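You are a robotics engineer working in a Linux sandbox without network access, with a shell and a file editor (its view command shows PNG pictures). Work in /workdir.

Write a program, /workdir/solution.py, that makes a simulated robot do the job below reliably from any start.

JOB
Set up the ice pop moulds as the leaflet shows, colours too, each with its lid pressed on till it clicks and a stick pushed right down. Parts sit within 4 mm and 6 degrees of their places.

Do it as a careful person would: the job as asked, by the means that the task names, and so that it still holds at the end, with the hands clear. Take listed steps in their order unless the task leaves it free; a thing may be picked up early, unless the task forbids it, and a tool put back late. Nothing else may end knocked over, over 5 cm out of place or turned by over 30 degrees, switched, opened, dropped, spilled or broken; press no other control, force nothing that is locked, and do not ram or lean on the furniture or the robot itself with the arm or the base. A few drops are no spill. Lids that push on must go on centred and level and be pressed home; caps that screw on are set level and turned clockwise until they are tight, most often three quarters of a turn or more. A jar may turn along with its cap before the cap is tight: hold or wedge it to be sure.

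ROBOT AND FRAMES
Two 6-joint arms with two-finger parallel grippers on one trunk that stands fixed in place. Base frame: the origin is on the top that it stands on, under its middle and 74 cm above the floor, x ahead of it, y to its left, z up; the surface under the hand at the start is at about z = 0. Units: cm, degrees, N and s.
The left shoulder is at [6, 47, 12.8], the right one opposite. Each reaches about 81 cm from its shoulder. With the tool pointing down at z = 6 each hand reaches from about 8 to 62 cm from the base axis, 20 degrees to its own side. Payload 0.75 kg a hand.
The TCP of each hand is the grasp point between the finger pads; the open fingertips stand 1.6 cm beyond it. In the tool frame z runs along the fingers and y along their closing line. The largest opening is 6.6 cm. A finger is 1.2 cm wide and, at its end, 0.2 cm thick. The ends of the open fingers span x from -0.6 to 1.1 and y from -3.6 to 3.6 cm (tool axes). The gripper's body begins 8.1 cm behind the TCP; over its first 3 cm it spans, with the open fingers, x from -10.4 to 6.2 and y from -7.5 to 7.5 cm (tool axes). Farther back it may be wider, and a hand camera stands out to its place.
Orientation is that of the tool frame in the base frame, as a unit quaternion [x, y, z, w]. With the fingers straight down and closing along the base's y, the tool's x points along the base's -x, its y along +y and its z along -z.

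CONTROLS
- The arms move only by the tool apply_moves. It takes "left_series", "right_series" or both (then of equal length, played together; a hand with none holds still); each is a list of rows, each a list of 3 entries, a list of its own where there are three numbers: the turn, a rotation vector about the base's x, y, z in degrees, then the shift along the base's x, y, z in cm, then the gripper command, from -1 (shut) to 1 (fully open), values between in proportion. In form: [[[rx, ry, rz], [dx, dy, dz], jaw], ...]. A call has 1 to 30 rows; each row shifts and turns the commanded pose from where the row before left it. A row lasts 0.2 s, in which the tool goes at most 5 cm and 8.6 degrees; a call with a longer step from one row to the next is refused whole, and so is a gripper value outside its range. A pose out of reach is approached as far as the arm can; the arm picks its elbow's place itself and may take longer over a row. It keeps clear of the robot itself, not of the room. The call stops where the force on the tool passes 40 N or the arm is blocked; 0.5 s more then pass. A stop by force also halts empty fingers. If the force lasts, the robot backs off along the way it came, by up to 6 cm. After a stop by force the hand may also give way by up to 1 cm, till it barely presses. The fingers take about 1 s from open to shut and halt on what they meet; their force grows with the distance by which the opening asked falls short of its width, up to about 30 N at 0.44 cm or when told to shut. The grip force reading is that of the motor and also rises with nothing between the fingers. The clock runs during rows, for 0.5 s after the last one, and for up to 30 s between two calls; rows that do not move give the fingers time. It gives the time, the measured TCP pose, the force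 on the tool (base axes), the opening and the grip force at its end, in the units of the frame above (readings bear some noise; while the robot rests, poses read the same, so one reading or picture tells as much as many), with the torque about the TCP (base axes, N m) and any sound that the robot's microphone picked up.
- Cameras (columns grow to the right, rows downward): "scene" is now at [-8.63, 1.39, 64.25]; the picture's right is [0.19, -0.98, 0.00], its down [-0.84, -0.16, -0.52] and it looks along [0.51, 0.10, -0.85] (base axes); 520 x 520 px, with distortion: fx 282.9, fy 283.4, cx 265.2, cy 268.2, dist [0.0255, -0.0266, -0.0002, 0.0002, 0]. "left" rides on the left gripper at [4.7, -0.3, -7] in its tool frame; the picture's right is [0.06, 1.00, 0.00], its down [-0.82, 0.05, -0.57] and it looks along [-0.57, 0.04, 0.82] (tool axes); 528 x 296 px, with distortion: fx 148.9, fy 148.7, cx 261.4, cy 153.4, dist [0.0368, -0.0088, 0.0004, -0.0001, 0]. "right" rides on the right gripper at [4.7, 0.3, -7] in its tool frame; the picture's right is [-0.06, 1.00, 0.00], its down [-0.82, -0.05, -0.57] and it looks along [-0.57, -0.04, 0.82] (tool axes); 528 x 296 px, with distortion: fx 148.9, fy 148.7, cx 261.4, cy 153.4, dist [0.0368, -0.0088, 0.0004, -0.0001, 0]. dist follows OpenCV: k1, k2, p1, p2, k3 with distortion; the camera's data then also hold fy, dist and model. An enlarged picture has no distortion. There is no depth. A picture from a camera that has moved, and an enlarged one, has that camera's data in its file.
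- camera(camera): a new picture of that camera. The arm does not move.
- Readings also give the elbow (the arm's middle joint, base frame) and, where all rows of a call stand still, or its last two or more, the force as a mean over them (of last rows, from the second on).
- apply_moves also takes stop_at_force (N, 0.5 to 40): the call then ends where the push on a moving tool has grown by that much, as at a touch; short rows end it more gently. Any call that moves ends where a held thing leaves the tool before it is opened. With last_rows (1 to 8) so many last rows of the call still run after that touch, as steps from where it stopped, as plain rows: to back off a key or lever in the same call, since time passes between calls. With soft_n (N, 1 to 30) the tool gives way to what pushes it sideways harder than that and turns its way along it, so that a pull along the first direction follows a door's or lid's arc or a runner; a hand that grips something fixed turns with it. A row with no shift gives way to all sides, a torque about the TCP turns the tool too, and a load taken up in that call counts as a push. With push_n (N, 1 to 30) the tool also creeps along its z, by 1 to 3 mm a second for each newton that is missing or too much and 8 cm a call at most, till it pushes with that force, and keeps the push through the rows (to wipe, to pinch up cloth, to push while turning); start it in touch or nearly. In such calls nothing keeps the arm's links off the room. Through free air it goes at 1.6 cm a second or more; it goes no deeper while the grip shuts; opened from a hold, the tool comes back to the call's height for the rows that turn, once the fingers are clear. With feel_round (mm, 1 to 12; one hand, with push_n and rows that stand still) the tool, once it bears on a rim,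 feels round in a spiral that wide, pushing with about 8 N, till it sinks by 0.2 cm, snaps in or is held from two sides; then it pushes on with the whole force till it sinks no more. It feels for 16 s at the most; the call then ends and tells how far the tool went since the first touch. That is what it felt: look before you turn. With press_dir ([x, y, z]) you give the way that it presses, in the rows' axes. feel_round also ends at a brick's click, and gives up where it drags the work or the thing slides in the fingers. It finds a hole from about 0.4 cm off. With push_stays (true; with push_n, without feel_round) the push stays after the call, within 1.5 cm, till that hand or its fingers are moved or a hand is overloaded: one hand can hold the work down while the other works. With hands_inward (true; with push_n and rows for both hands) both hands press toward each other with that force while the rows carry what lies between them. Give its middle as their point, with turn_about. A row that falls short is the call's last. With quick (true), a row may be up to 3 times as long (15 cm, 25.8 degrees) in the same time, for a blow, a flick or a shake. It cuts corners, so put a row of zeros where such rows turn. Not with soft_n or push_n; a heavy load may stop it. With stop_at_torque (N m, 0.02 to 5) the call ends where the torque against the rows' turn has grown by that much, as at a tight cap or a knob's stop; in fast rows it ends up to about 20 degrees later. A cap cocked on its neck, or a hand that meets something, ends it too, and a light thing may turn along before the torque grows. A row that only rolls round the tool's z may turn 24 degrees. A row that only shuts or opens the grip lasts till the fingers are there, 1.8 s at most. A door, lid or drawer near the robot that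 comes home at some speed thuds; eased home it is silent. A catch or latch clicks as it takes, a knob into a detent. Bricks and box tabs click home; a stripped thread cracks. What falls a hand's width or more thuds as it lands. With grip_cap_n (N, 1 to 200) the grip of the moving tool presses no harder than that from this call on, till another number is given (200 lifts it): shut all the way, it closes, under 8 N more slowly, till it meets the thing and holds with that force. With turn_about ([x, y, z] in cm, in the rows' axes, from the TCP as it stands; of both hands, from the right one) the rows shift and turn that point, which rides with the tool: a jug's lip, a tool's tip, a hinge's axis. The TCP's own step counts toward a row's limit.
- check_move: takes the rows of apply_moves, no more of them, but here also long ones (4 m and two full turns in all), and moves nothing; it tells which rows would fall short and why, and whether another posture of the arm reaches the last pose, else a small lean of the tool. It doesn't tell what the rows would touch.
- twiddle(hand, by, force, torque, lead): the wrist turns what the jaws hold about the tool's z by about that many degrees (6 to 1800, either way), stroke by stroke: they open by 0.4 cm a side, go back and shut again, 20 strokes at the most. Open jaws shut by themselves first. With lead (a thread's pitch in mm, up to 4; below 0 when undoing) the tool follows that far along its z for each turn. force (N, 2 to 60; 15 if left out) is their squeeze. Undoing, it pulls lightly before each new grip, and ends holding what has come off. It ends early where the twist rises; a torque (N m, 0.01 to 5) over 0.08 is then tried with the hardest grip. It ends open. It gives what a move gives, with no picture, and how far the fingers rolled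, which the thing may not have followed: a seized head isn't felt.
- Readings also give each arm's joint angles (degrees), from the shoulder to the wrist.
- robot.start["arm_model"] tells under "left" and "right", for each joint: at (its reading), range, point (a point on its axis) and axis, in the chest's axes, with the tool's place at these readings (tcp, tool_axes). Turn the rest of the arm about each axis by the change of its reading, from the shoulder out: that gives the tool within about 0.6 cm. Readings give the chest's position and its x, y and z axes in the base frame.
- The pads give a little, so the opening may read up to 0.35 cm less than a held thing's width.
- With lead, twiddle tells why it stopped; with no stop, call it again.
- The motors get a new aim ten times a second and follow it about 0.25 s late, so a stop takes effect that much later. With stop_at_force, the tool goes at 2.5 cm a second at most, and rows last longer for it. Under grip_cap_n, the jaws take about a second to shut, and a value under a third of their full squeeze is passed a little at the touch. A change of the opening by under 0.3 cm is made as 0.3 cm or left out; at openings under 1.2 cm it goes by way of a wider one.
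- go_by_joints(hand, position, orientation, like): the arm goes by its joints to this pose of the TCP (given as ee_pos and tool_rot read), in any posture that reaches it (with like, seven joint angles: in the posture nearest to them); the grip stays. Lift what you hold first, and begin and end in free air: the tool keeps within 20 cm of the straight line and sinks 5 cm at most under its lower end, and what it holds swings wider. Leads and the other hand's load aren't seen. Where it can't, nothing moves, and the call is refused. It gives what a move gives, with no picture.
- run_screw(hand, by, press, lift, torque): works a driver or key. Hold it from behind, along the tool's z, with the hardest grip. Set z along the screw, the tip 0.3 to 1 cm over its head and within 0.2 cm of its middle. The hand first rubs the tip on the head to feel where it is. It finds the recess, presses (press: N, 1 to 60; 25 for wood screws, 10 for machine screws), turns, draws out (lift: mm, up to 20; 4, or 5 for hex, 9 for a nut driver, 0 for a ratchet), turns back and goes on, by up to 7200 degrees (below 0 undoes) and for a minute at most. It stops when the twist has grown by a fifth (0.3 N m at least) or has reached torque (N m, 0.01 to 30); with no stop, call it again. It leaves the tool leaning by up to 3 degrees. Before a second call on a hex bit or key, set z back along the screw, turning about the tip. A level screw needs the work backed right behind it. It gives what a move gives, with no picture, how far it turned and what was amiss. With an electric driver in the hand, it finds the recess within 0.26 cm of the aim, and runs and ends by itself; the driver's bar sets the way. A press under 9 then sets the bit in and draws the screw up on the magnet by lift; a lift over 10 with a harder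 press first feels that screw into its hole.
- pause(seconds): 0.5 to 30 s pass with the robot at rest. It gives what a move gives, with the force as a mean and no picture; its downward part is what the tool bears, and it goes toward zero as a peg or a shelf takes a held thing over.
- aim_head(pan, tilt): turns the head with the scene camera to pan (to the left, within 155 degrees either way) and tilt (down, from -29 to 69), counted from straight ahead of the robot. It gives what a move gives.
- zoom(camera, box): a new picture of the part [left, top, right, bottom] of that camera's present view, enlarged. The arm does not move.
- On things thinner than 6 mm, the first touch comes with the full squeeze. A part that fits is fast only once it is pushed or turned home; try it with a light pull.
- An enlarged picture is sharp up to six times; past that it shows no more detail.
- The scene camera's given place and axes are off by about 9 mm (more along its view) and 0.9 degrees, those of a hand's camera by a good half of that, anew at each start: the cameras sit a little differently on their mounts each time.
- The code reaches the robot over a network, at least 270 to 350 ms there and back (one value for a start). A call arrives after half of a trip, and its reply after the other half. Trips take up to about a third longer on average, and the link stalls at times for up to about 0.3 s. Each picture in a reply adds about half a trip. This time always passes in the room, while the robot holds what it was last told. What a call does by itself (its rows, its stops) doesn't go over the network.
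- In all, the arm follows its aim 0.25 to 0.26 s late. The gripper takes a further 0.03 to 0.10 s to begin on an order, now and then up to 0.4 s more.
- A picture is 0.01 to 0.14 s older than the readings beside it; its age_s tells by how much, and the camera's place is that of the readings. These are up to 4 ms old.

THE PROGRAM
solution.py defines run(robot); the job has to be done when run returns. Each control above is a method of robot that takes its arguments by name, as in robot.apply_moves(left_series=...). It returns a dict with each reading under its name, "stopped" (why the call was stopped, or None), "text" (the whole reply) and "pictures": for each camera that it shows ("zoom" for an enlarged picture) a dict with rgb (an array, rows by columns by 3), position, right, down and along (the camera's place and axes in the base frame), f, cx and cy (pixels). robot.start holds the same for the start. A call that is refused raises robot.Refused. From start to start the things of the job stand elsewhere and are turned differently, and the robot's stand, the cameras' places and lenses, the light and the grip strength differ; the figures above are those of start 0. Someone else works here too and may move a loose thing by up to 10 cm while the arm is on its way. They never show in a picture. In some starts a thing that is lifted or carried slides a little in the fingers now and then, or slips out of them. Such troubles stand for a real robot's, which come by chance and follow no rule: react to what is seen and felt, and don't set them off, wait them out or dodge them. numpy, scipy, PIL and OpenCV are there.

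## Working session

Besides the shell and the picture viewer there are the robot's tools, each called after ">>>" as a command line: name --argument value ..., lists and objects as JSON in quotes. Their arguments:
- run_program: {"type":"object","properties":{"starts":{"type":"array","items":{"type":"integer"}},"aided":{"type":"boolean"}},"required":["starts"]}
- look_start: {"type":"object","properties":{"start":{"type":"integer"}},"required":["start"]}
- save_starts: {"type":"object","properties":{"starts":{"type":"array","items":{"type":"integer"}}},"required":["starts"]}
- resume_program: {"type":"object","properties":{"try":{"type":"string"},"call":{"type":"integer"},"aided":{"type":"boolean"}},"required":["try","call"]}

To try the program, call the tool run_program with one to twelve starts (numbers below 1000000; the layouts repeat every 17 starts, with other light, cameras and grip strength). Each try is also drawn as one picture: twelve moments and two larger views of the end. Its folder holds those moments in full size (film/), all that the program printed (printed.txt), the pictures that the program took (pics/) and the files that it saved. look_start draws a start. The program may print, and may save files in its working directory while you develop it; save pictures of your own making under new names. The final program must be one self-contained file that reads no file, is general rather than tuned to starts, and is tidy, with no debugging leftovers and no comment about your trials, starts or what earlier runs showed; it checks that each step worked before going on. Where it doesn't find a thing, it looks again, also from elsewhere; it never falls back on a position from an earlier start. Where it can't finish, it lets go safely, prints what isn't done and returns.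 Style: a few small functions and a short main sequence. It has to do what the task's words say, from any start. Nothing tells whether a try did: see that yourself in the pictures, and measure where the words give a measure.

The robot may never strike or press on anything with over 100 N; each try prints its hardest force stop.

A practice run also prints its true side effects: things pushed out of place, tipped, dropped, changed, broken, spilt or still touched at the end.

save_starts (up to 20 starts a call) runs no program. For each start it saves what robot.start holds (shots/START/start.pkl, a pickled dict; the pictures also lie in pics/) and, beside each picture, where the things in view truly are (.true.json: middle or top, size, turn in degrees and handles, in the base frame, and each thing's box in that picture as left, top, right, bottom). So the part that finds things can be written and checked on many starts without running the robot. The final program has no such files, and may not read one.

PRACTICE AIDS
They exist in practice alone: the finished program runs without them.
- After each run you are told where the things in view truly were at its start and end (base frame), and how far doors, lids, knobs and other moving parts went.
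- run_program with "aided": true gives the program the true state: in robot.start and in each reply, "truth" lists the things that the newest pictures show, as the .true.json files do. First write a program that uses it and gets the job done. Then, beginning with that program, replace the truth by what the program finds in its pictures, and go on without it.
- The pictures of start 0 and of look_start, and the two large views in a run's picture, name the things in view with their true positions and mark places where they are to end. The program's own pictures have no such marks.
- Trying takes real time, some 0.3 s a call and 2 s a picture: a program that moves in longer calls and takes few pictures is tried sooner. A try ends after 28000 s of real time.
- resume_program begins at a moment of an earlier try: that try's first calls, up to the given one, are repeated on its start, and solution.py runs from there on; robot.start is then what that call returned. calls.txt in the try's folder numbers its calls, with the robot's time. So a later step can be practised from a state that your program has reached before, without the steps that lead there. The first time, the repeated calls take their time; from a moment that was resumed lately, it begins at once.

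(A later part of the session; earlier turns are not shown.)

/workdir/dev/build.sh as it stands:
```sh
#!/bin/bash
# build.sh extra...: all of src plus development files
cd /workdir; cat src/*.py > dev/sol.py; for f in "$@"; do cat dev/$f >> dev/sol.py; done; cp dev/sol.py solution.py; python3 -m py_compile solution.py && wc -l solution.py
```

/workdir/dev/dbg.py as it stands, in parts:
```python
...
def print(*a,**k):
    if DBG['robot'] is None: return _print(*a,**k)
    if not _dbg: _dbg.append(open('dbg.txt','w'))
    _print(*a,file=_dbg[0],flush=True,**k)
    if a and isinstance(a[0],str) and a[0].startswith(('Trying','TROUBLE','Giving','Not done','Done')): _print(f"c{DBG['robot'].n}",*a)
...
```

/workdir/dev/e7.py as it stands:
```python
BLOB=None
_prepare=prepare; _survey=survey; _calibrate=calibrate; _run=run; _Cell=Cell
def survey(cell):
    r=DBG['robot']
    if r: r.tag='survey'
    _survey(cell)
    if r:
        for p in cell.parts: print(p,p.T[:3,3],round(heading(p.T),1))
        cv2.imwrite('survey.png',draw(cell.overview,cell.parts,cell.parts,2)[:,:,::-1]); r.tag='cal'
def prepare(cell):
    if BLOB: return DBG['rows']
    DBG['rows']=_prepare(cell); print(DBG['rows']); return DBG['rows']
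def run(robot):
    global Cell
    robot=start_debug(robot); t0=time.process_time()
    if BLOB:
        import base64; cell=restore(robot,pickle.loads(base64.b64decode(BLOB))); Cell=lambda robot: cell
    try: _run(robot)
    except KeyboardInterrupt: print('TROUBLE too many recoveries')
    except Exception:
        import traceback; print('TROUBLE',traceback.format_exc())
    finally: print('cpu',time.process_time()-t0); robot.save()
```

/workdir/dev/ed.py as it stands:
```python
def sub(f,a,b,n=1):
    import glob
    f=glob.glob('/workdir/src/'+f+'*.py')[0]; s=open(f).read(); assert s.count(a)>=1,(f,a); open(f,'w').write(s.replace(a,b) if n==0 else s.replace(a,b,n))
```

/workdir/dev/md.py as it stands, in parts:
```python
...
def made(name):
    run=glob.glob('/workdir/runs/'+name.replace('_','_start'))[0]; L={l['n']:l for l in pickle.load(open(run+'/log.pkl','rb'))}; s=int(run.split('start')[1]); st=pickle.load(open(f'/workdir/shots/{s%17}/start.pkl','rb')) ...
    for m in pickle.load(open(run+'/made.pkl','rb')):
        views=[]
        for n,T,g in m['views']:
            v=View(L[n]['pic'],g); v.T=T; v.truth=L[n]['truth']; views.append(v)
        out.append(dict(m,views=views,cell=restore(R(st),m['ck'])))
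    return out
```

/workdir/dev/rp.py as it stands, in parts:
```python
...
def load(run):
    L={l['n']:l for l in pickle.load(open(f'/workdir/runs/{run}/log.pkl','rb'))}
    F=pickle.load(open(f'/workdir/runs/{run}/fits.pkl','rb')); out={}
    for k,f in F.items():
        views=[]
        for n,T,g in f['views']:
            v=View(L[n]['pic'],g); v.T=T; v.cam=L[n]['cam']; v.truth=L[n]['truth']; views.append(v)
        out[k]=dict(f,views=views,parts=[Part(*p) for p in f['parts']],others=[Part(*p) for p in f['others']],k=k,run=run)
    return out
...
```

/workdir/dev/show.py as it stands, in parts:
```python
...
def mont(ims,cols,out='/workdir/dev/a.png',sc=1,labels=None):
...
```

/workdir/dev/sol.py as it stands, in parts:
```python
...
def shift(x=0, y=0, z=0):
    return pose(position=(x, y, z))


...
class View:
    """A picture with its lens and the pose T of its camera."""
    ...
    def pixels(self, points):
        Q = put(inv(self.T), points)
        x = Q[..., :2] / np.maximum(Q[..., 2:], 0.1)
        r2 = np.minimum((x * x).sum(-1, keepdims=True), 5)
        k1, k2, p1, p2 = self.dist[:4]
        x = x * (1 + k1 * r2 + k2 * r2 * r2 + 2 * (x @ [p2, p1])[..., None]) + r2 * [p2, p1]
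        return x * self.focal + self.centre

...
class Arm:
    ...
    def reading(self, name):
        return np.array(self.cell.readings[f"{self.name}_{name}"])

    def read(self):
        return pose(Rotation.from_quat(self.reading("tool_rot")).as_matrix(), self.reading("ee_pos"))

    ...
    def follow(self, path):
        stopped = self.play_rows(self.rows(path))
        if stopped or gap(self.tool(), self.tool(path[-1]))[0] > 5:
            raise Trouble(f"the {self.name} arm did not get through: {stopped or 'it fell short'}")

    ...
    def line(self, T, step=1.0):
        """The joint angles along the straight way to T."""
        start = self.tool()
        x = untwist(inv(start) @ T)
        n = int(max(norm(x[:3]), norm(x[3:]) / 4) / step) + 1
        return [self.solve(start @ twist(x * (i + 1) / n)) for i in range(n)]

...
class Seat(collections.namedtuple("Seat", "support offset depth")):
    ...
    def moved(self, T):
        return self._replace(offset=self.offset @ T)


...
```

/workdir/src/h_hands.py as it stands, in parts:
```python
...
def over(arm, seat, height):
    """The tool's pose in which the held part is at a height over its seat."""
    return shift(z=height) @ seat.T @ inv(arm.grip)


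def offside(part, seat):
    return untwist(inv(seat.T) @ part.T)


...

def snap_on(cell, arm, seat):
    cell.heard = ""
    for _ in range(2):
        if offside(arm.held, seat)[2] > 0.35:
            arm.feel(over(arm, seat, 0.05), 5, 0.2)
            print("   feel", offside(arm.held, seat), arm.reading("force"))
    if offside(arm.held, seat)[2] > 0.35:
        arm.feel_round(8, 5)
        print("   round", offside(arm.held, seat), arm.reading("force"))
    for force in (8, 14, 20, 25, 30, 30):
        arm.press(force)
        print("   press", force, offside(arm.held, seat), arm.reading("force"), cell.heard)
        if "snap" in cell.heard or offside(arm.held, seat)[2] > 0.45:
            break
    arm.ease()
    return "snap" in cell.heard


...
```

```bash
cd /workdir/dev; cat > p.py <<'E'
from ed import sub
s=open('/workdir/src/h_hands.py').read()
a=s.index('def snap_on'); b=s.index('    for force in (8, 14')
s=s[:a]+'''def snap_on(cell, arm, seat):
    """Sets a lid into its mould, aiming off by what the hand strays on the way down, and presses it till it clicks."""
    cell.heard, aim = "", seat
    for _ in range(5):
        arm.follow(arm.line(over(arm, aim, 0.05), 0.2))
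        miss = offside(arm.held, seat)
        print("   feel", miss, arm.reading("force"))
        if miss[2] < 0.45:
            break
        aim = aim.moved(shift(*-miss[:2]))
        arm.follow(arm.line(over(arm, aim, seat.depth + 0.6), 0.4))
    else:
        return False
'''+s[b:]
open('/workdir/src/h_hands.py','w').write(s)
E
python3 p.py; ./build.sh dbg.py e7.py; python3 - <<'E'
from rp import *
run='/workdir/runs/033_start424'
M=pickle.load(open(run+'/made.pkl','rb')); L=pickle.load(open(run+'/log.pkl','rb')); IM=[]
for m in M: print(m['views'][0][0],m['point'],round(m['radius'],1))
for l in L:
    if l['box'] is None and 66<l['n']<184:
        v=View(l['pic'],np.ones(3,np.float32)); im=l['pic']['rgb'].copy()
        nxt=min([k['n'] for k in L if k['box'] is None and k['n']>l['n']])
        for m in M:
            if l['n']<m['views'][0][0]<nxt+1: cv2.circle(im,tuple(int(x) for x in v.pixels(m['point'])),9,(255,0,255),1)
        cv2.putText(im,f"{l['n']} {l['cam']}",(3,14),0,.5,(255,255,0),1); IM.append(im)
mont(IM,4,sc=.9)
E
```

```text
1917 solution.py
83 [ -3.58 -47.44   1.5 ] 4.2
89 [ -6.42 -47.61   1.5 ] 4.2
99 [14.7  77.36  2.  ] 5.4
112 [ -5.47 -48.05   1.5 ] 4.2
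124 [ -6.6  -16.82   1.5 ] 4.9
138 [29.12 78.22  1.5 ] 4.2
144 [26.33 78.67  2.  ] 4.9
157 [-8.83 14.51  1.5 ] 4.8
167 [62.88 -5.47  8.5 ] 16.0
179 [ 14.86 -61.05   1.5 ] 4.1
```

View /workdir/dev/a.png

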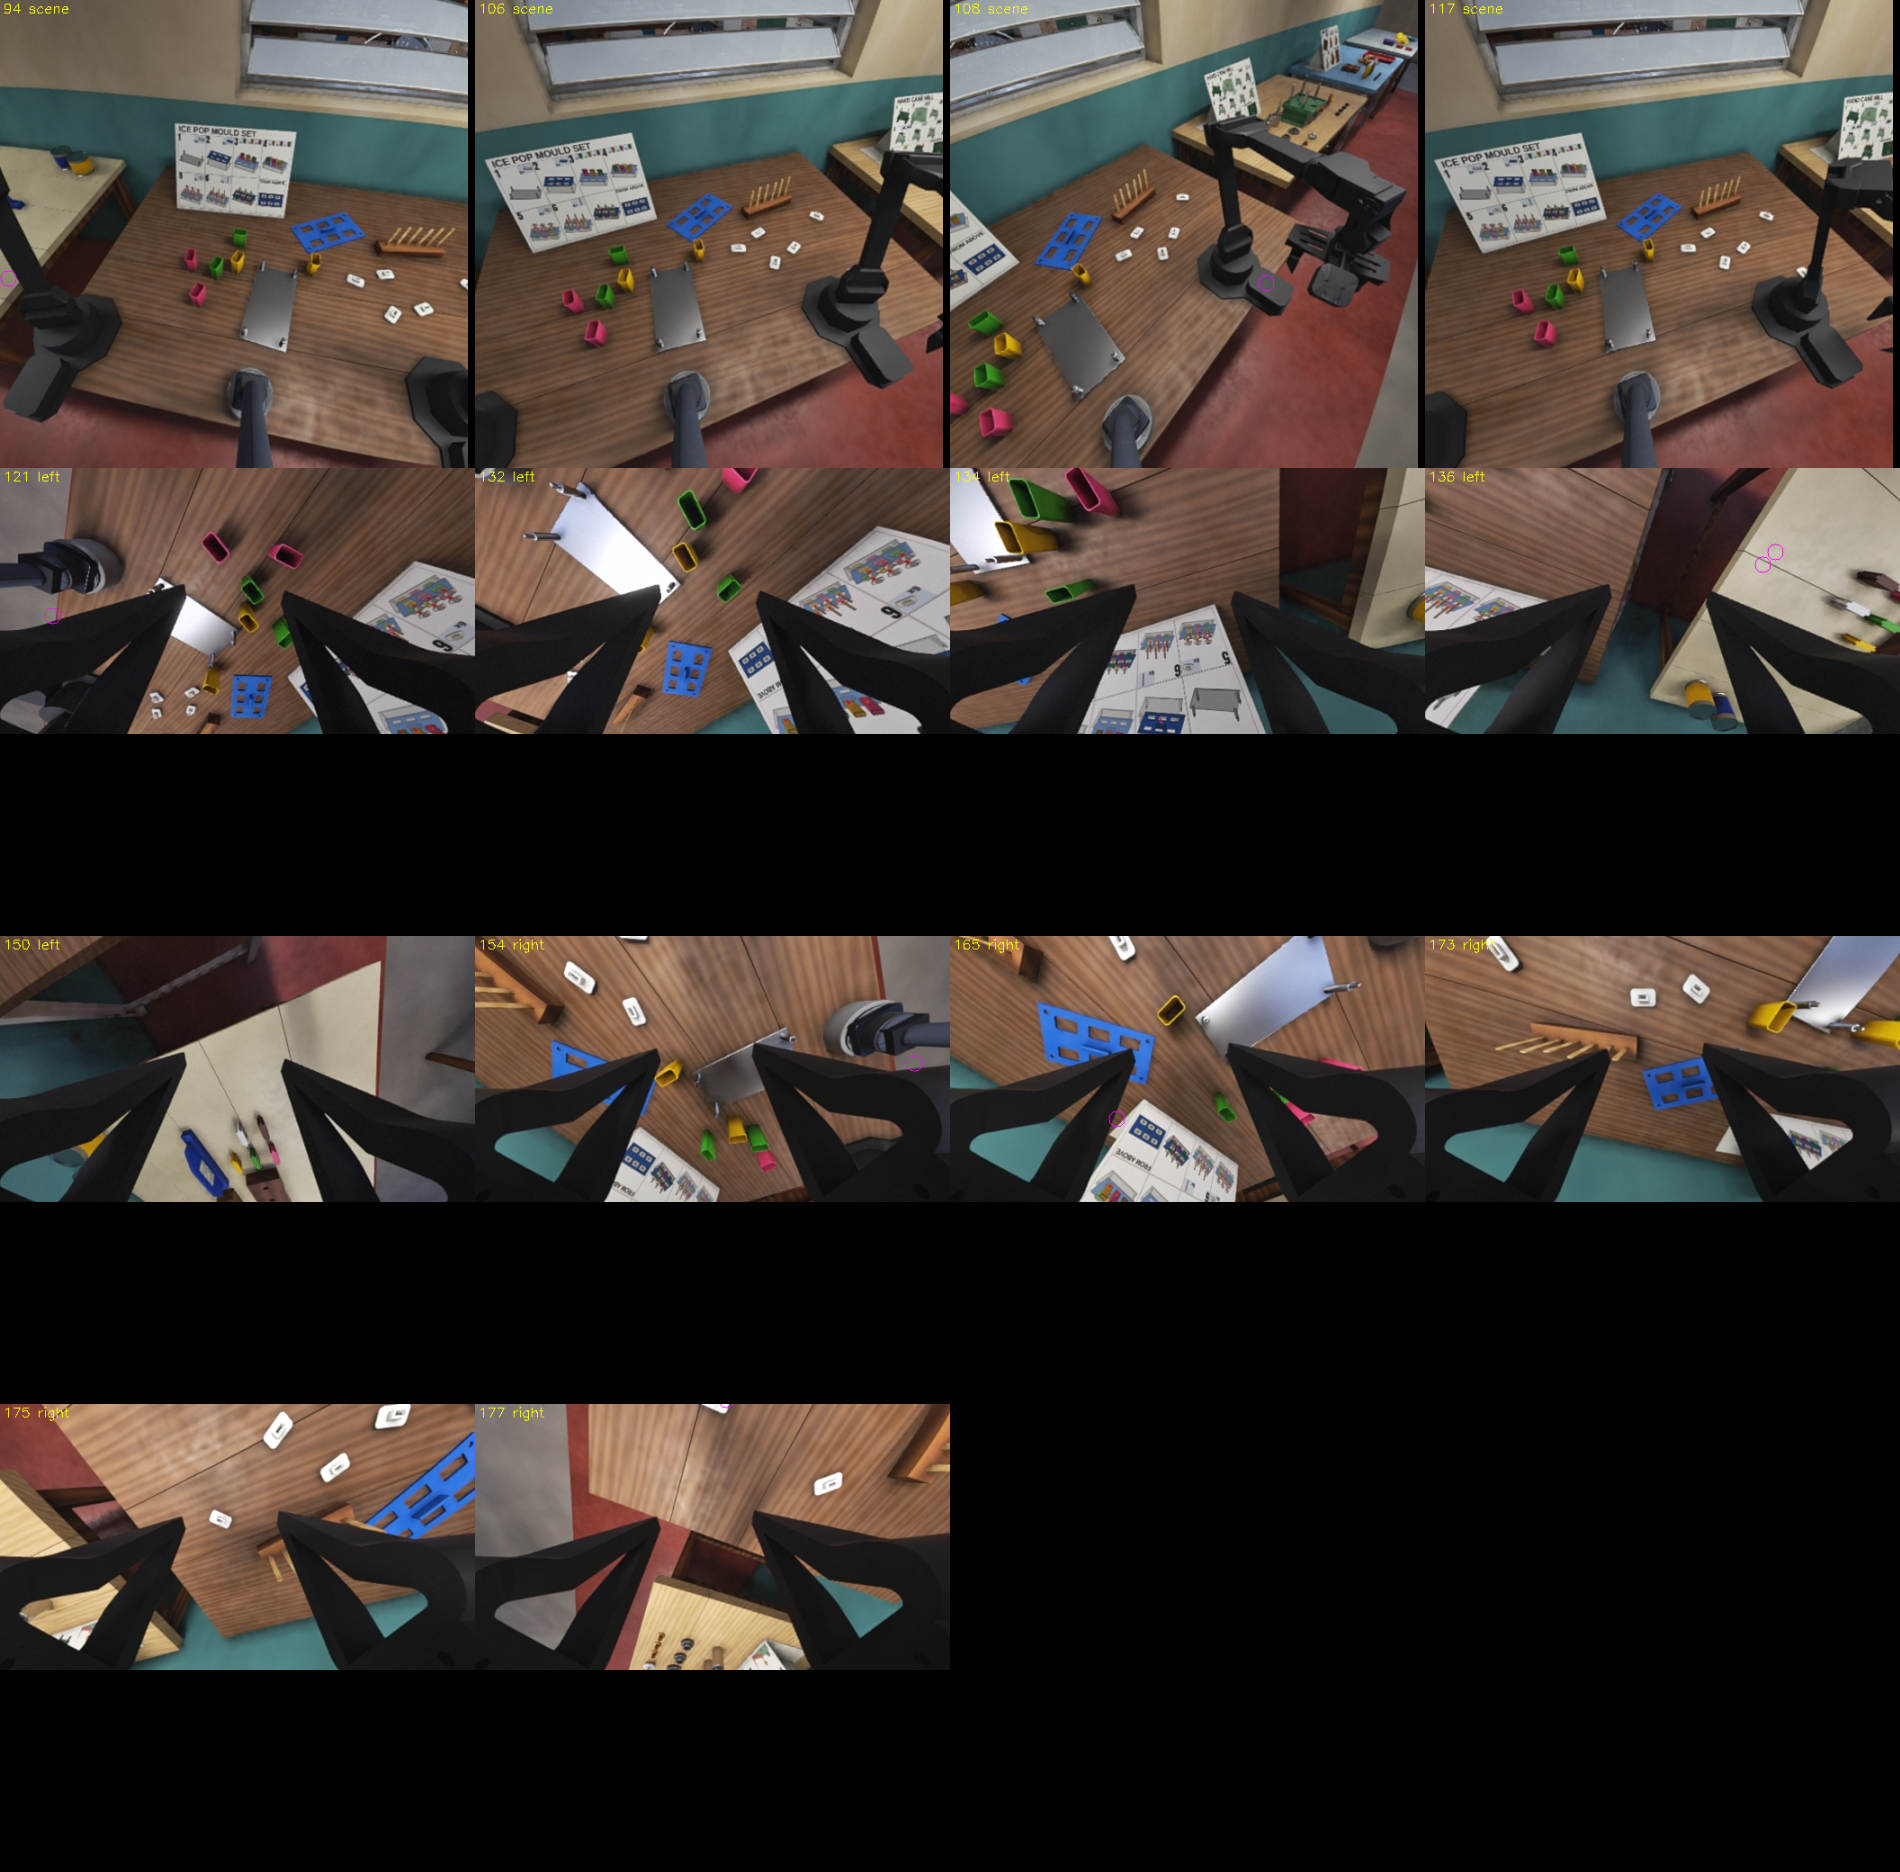

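```bash
cd /workdir; ls; wc -l src/*; cat dev/build.sh; cat src/a_geom.py src/b_*.py
```

```text
__pycache__
bak
dev
pics
runs
shots
solution.py
src
start0
   77 src/a_geom.py
  128 src/b_shapes.py
  227 src/c_vision.py
  211 src/d_cell.py
  191 src/e_arm.py
  150 src/f_travel.py
  208 src/g_plan.py
  296 src/h_hands.py
  290 src/i_job.py
 1778 total
#!/bin/bash
# build.sh extra...: all of src plus development files
cd /workdir; cat src/*.py > dev/sol.py; for f in "$@"; do cat dev/$f >> dev/sol.py; done; cp dev/sol.py solution.py; python3 -m py_compile solution.py && wc -l solution.py
"""Sets up the ice pop moulds: holder on the stand, moulds as the leaflet shows, lids, sticks.

Lengths are in cm and angles in degrees.  Poses are 4x4 matrices in the table's frame.
Things are found by fitting the outlines of their shapes to the pictures.
"""
import collections
import contextlib
import copy
import functools
import itertools

import cv2
import numpy as np
from numpy.linalg import inv, norm
from scipy.ndimage import gaussian_filter1d
from scipy.optimize import least_squares
from scipy.spatial.transform import Rotation

cv2.setNumThreads(1)


# ---------------------------------------------------------------- geometry

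def pose(rotation=np.eye(3), position=(0, 0, 0)):
    T = np.eye(4)
    T[:3, :3], T[:3, 3] = rotation, position
    return T


def shift(x=0, y=0, z=0):
    return pose(position=(x, y, z))


def turn(axis, angle):
    i, j = {"x": (1, 2), "y": (2, 0), "z": (0, 1)}[axis]
    T = np.eye(4)
    T[i, i] = T[j, j] = np.cos(np.radians(angle))
    T[j, i] = np.sin(np.radians(angle))
    T[i, j] = -T[j, i]
    return T


def twist(x):
    """The pose of a shift x[:3] and a rotation vector x[3:]."""
    return pose(Rotation.from_rotvec(x[3:], degrees=True).as_matrix(), x[:3])


def untwist(T):
    return np.r_[T[:3, 3], Rotation.from_matrix(T[:3, :3]).as_rotvec(degrees=True)]


def gap(A, B):
    """Distance and angle between two poses."""
    x = untwist(inv(A) @ B)
    return norm(x[:3]), norm(x[3:])


def put(T, points):
    return np.asarray(points, float) @ T[:3, :3].T + T[:3, 3]


def unit(v):
    return v / np.maximum(norm(v, axis=-1, keepdims=True), 1e-9)


def ramp(x, zero, one):
    return np.clip((x - zero) / (one - zero), 0, 1)


def heading(T):
    return np.degrees(np.arctan2(T[1, 0], T[0, 0]))


def upright(T, z=0):
    return shift(T[0, 3], T[1, 3], z) @ turn("z", heading(T))


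# ---------------------------------------------------------------- shapes

def ring(length, width, radius, z, centre=(0, 0)):
    """The corners of a level rectangle with rounded corners."""
    steps = np.linspace(0, 90, 4) if radius else np.zeros(1)
    t = np.radians(np.add.outer([0, 90, 180, 270], steps).ravel())
    sx, sy = np.repeat([[1, -1, -1, 1], [1, 1, -1, -1]], len(steps), axis=1)
    return np.c_[centre[0] + sx * (length / 2 - radius) + radius * np.cos(t),
                 centre[1] + sy * (width / 2 - radius) + radius * np.sin(t), np.full(len(t), z)]


def prism(length, width, radius, low, high, centre=(0, 0)):
    return np.array([ring(length, width, radius, z, centre) for z in (low, high)])


def edges_of(solid):
    """The lower, upper and side edges of a solid, each as start, end and the normals of its faces."""
    low, high = solid
    up = np.tile(unit(np.cross(low[1] - low[0], low[2] - low[1])), (len(low), 1))
    side = unit(np.cross(np.roll(low, -1, 0) - low, high - low))
    return [np.stack([low, np.roll(low, -1, 0), side, -up], 1),
            np.stack([high, np.roll(high, -1, 0), side, up], 1),
            np.stack([low, high, side, np.roll(side, 1, 0)], 1)]


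class Shape:
    """Convex solids with the origin under their middle, x along their length and z up."""

    def __init__(self, solids, edges=None, frame=np.eye(4)):
        self.frame, self.boxes = frame, np.array([[s.min((0, 1)), s.max((0, 1))] for s in solids])
        self.solids = [put(frame, s.reshape(-1, 3)) for s in solids]
        self.edges = np.concatenate(edges or [e for s in solids for e in edges_of(put(frame, s))])
        self.corners = np.concatenate(self.solids)
        self.middle = (self.corners.min(0) + self.corners.max(0)) / 2
        self.radius = norm(self.corners - self.middle, axis=1).max()


def holder_shape():
    plate = prism(24, 13, 0, 0, 0.4)
    holes = [prism(4.54, 2.64, 0.3, 0, 0.4, c) for c in SLOTS] + [prism(0.82, 0.82, 0.27, 0, 0.4, c) for c in POSTS]
    rims = [edges_of(h)[1] * np.array([1, 1, -1, 1])[:, None] for h in holes]
    return Shape([plate, prism(5.6, 0.8, 0, 0.4, 2.4)], [edges_of(plate)[1]] + rims)


def stand_shape():
    plate = prism(24, 13, 0, 0, 0.42)
    posts = [prism(1.2, 1.2, 0.59, 0.42, SHOULDER, c) for c in POSTS]
    pins = [prism(0.6, 0.6, 0.29, SHOULDER, 6.1, c) for c in POSTS]
    return Shape([plate] + posts + pins, [edges_of(plate)[1]] + [edges_of(p)[2] for p in posts])


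def lid_shape(detailed):
    flange, boss = prism(4.86, 2.98, 0.67, PLUG, PLUG + 0.18), prism(2.15, 1.3, 0.3, PLUG + 0.18, 2.1)
    return Shape([flange, boss, prism(3.6, 1.77, 0.2, 0, PLUG)], None if detailed else edges_of(flange))


def fingers_shape():
    finger = np.array([ring(1.59, 0.8, 0, 0, (0.135, 3.7)), ring(1.2, 0.2, 0, TIP, (0, 3.4))])
    pair = [finger, (finger * [1, -1, 1])[:, ::-1]]
    return Shape(pair, [e for s in pair for e in edges_of(s)[1:]])


def stick_solid(low, x=0):
    t = np.radians(np.linspace(0, 90, 4))
    end = np.c_[0.15 + 0.35 * np.cos(t), STICK - 0.35 + 0.35 * np.sin(t)]
    foot = [[-0.5, low], [0.5, low]] if low else np.r_[end * [-1, -1], end[::-1] * [1, -1]] + [0, STICK]
    face = np.r_[end, end[::-1] * [-1, 1], foot]
    return np.array([np.c_[face[:, 0] + x, np.full(len(face), y), face[:, 1]] for y in (0.1, -0.1)])


def row_shape(places):
    return Shape([stick_solid(RACK_DEPTH, x) + [0, 0, RACK_FLOOR] for x in places])


SLOTS = [(x, y) for y in (3.4, -3.4) for x in (-6.8, 0, 6.8)]
POSTS = [(x, y) for y in (5, -5) for x in (-10.6, 10.6)]
FLOOR, SHOULDER, MOULD, STICK, PLUG, TIP = 0.8, 5.0, 7.2, 11.4, 0.7, 1.6
RACK_FLOOR, RACK_DEPTH, PITCH = 0.6, 2.4, 3.4
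RACK_SLOTS = [PITCH * (i - 2.5) for i in range(6)]
CUP = np.array([ring(4.04, 2.13, 0.6, 0.3), ring(4.5, 2.6, 0.58, MOULD)])
SHEET = turn("x", 60) @ shift(y=15)
SHAPES = {
    "stand": stand_shape(),
    "holder": holder_shape(),
    "mould": Shape([CUP]),
    "covered": Shape([CUP], edges_of(CUP)[:1]),
    "lid": lid_shape(False),
    "fallen lid": lid_shape(True),
    "stick": Shape([stick_solid(0)]),
    "row": row_shape(RACK_SLOTS),
    "rack": Shape([prism(21, 5, 0, 0, 3)]),
    "leaflet": Shape([prism(42, 30, 0, -0.05, 0.05)], frame=SHEET),
    "fingers": fingers_shape(),
    "pole": Shape([prism(4.5, 4.5, 0, 0, 70), prism(9, 9, 0, -1, 3)], frame=turn("y", -10)),
    "foot": Shape([prism(19, 19, 0, 0, 2.5), prism(13, 13, 0, 0, 15)]),
}


class Part:
    """seat is where it has been seen to sit, and home where it was taken from the table.
    A part astray may lie anyhow; depth is how far it has to be lifted to come free."""

    def __init__(self, kind, colour, T, shape=None, depth=0):
        self.kind, self.colour, self.T, self.shape = kind, colour, T, shape or SHAPES[kind]
        self.seat, self.home, self.astray, self.depth, self.view = None, None, False, depth, None

    def at(self, T):
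        moved = copy.copy(self)
        moved.T = T
        return moved

    @property
    def middle(self):
        return put(self.T, self.shape.middle)

    @property
    def stands(self):
        return self.T[2, 2] > 0.7

    def __str__(self):
        return f"{self.colour} {self.kind}"


def corners(*parts, margin=0):
    points = np.concatenate([put(p.T, p.shape.corners) for p in parts])
    return np.r_[points - margin, points + margin]
```

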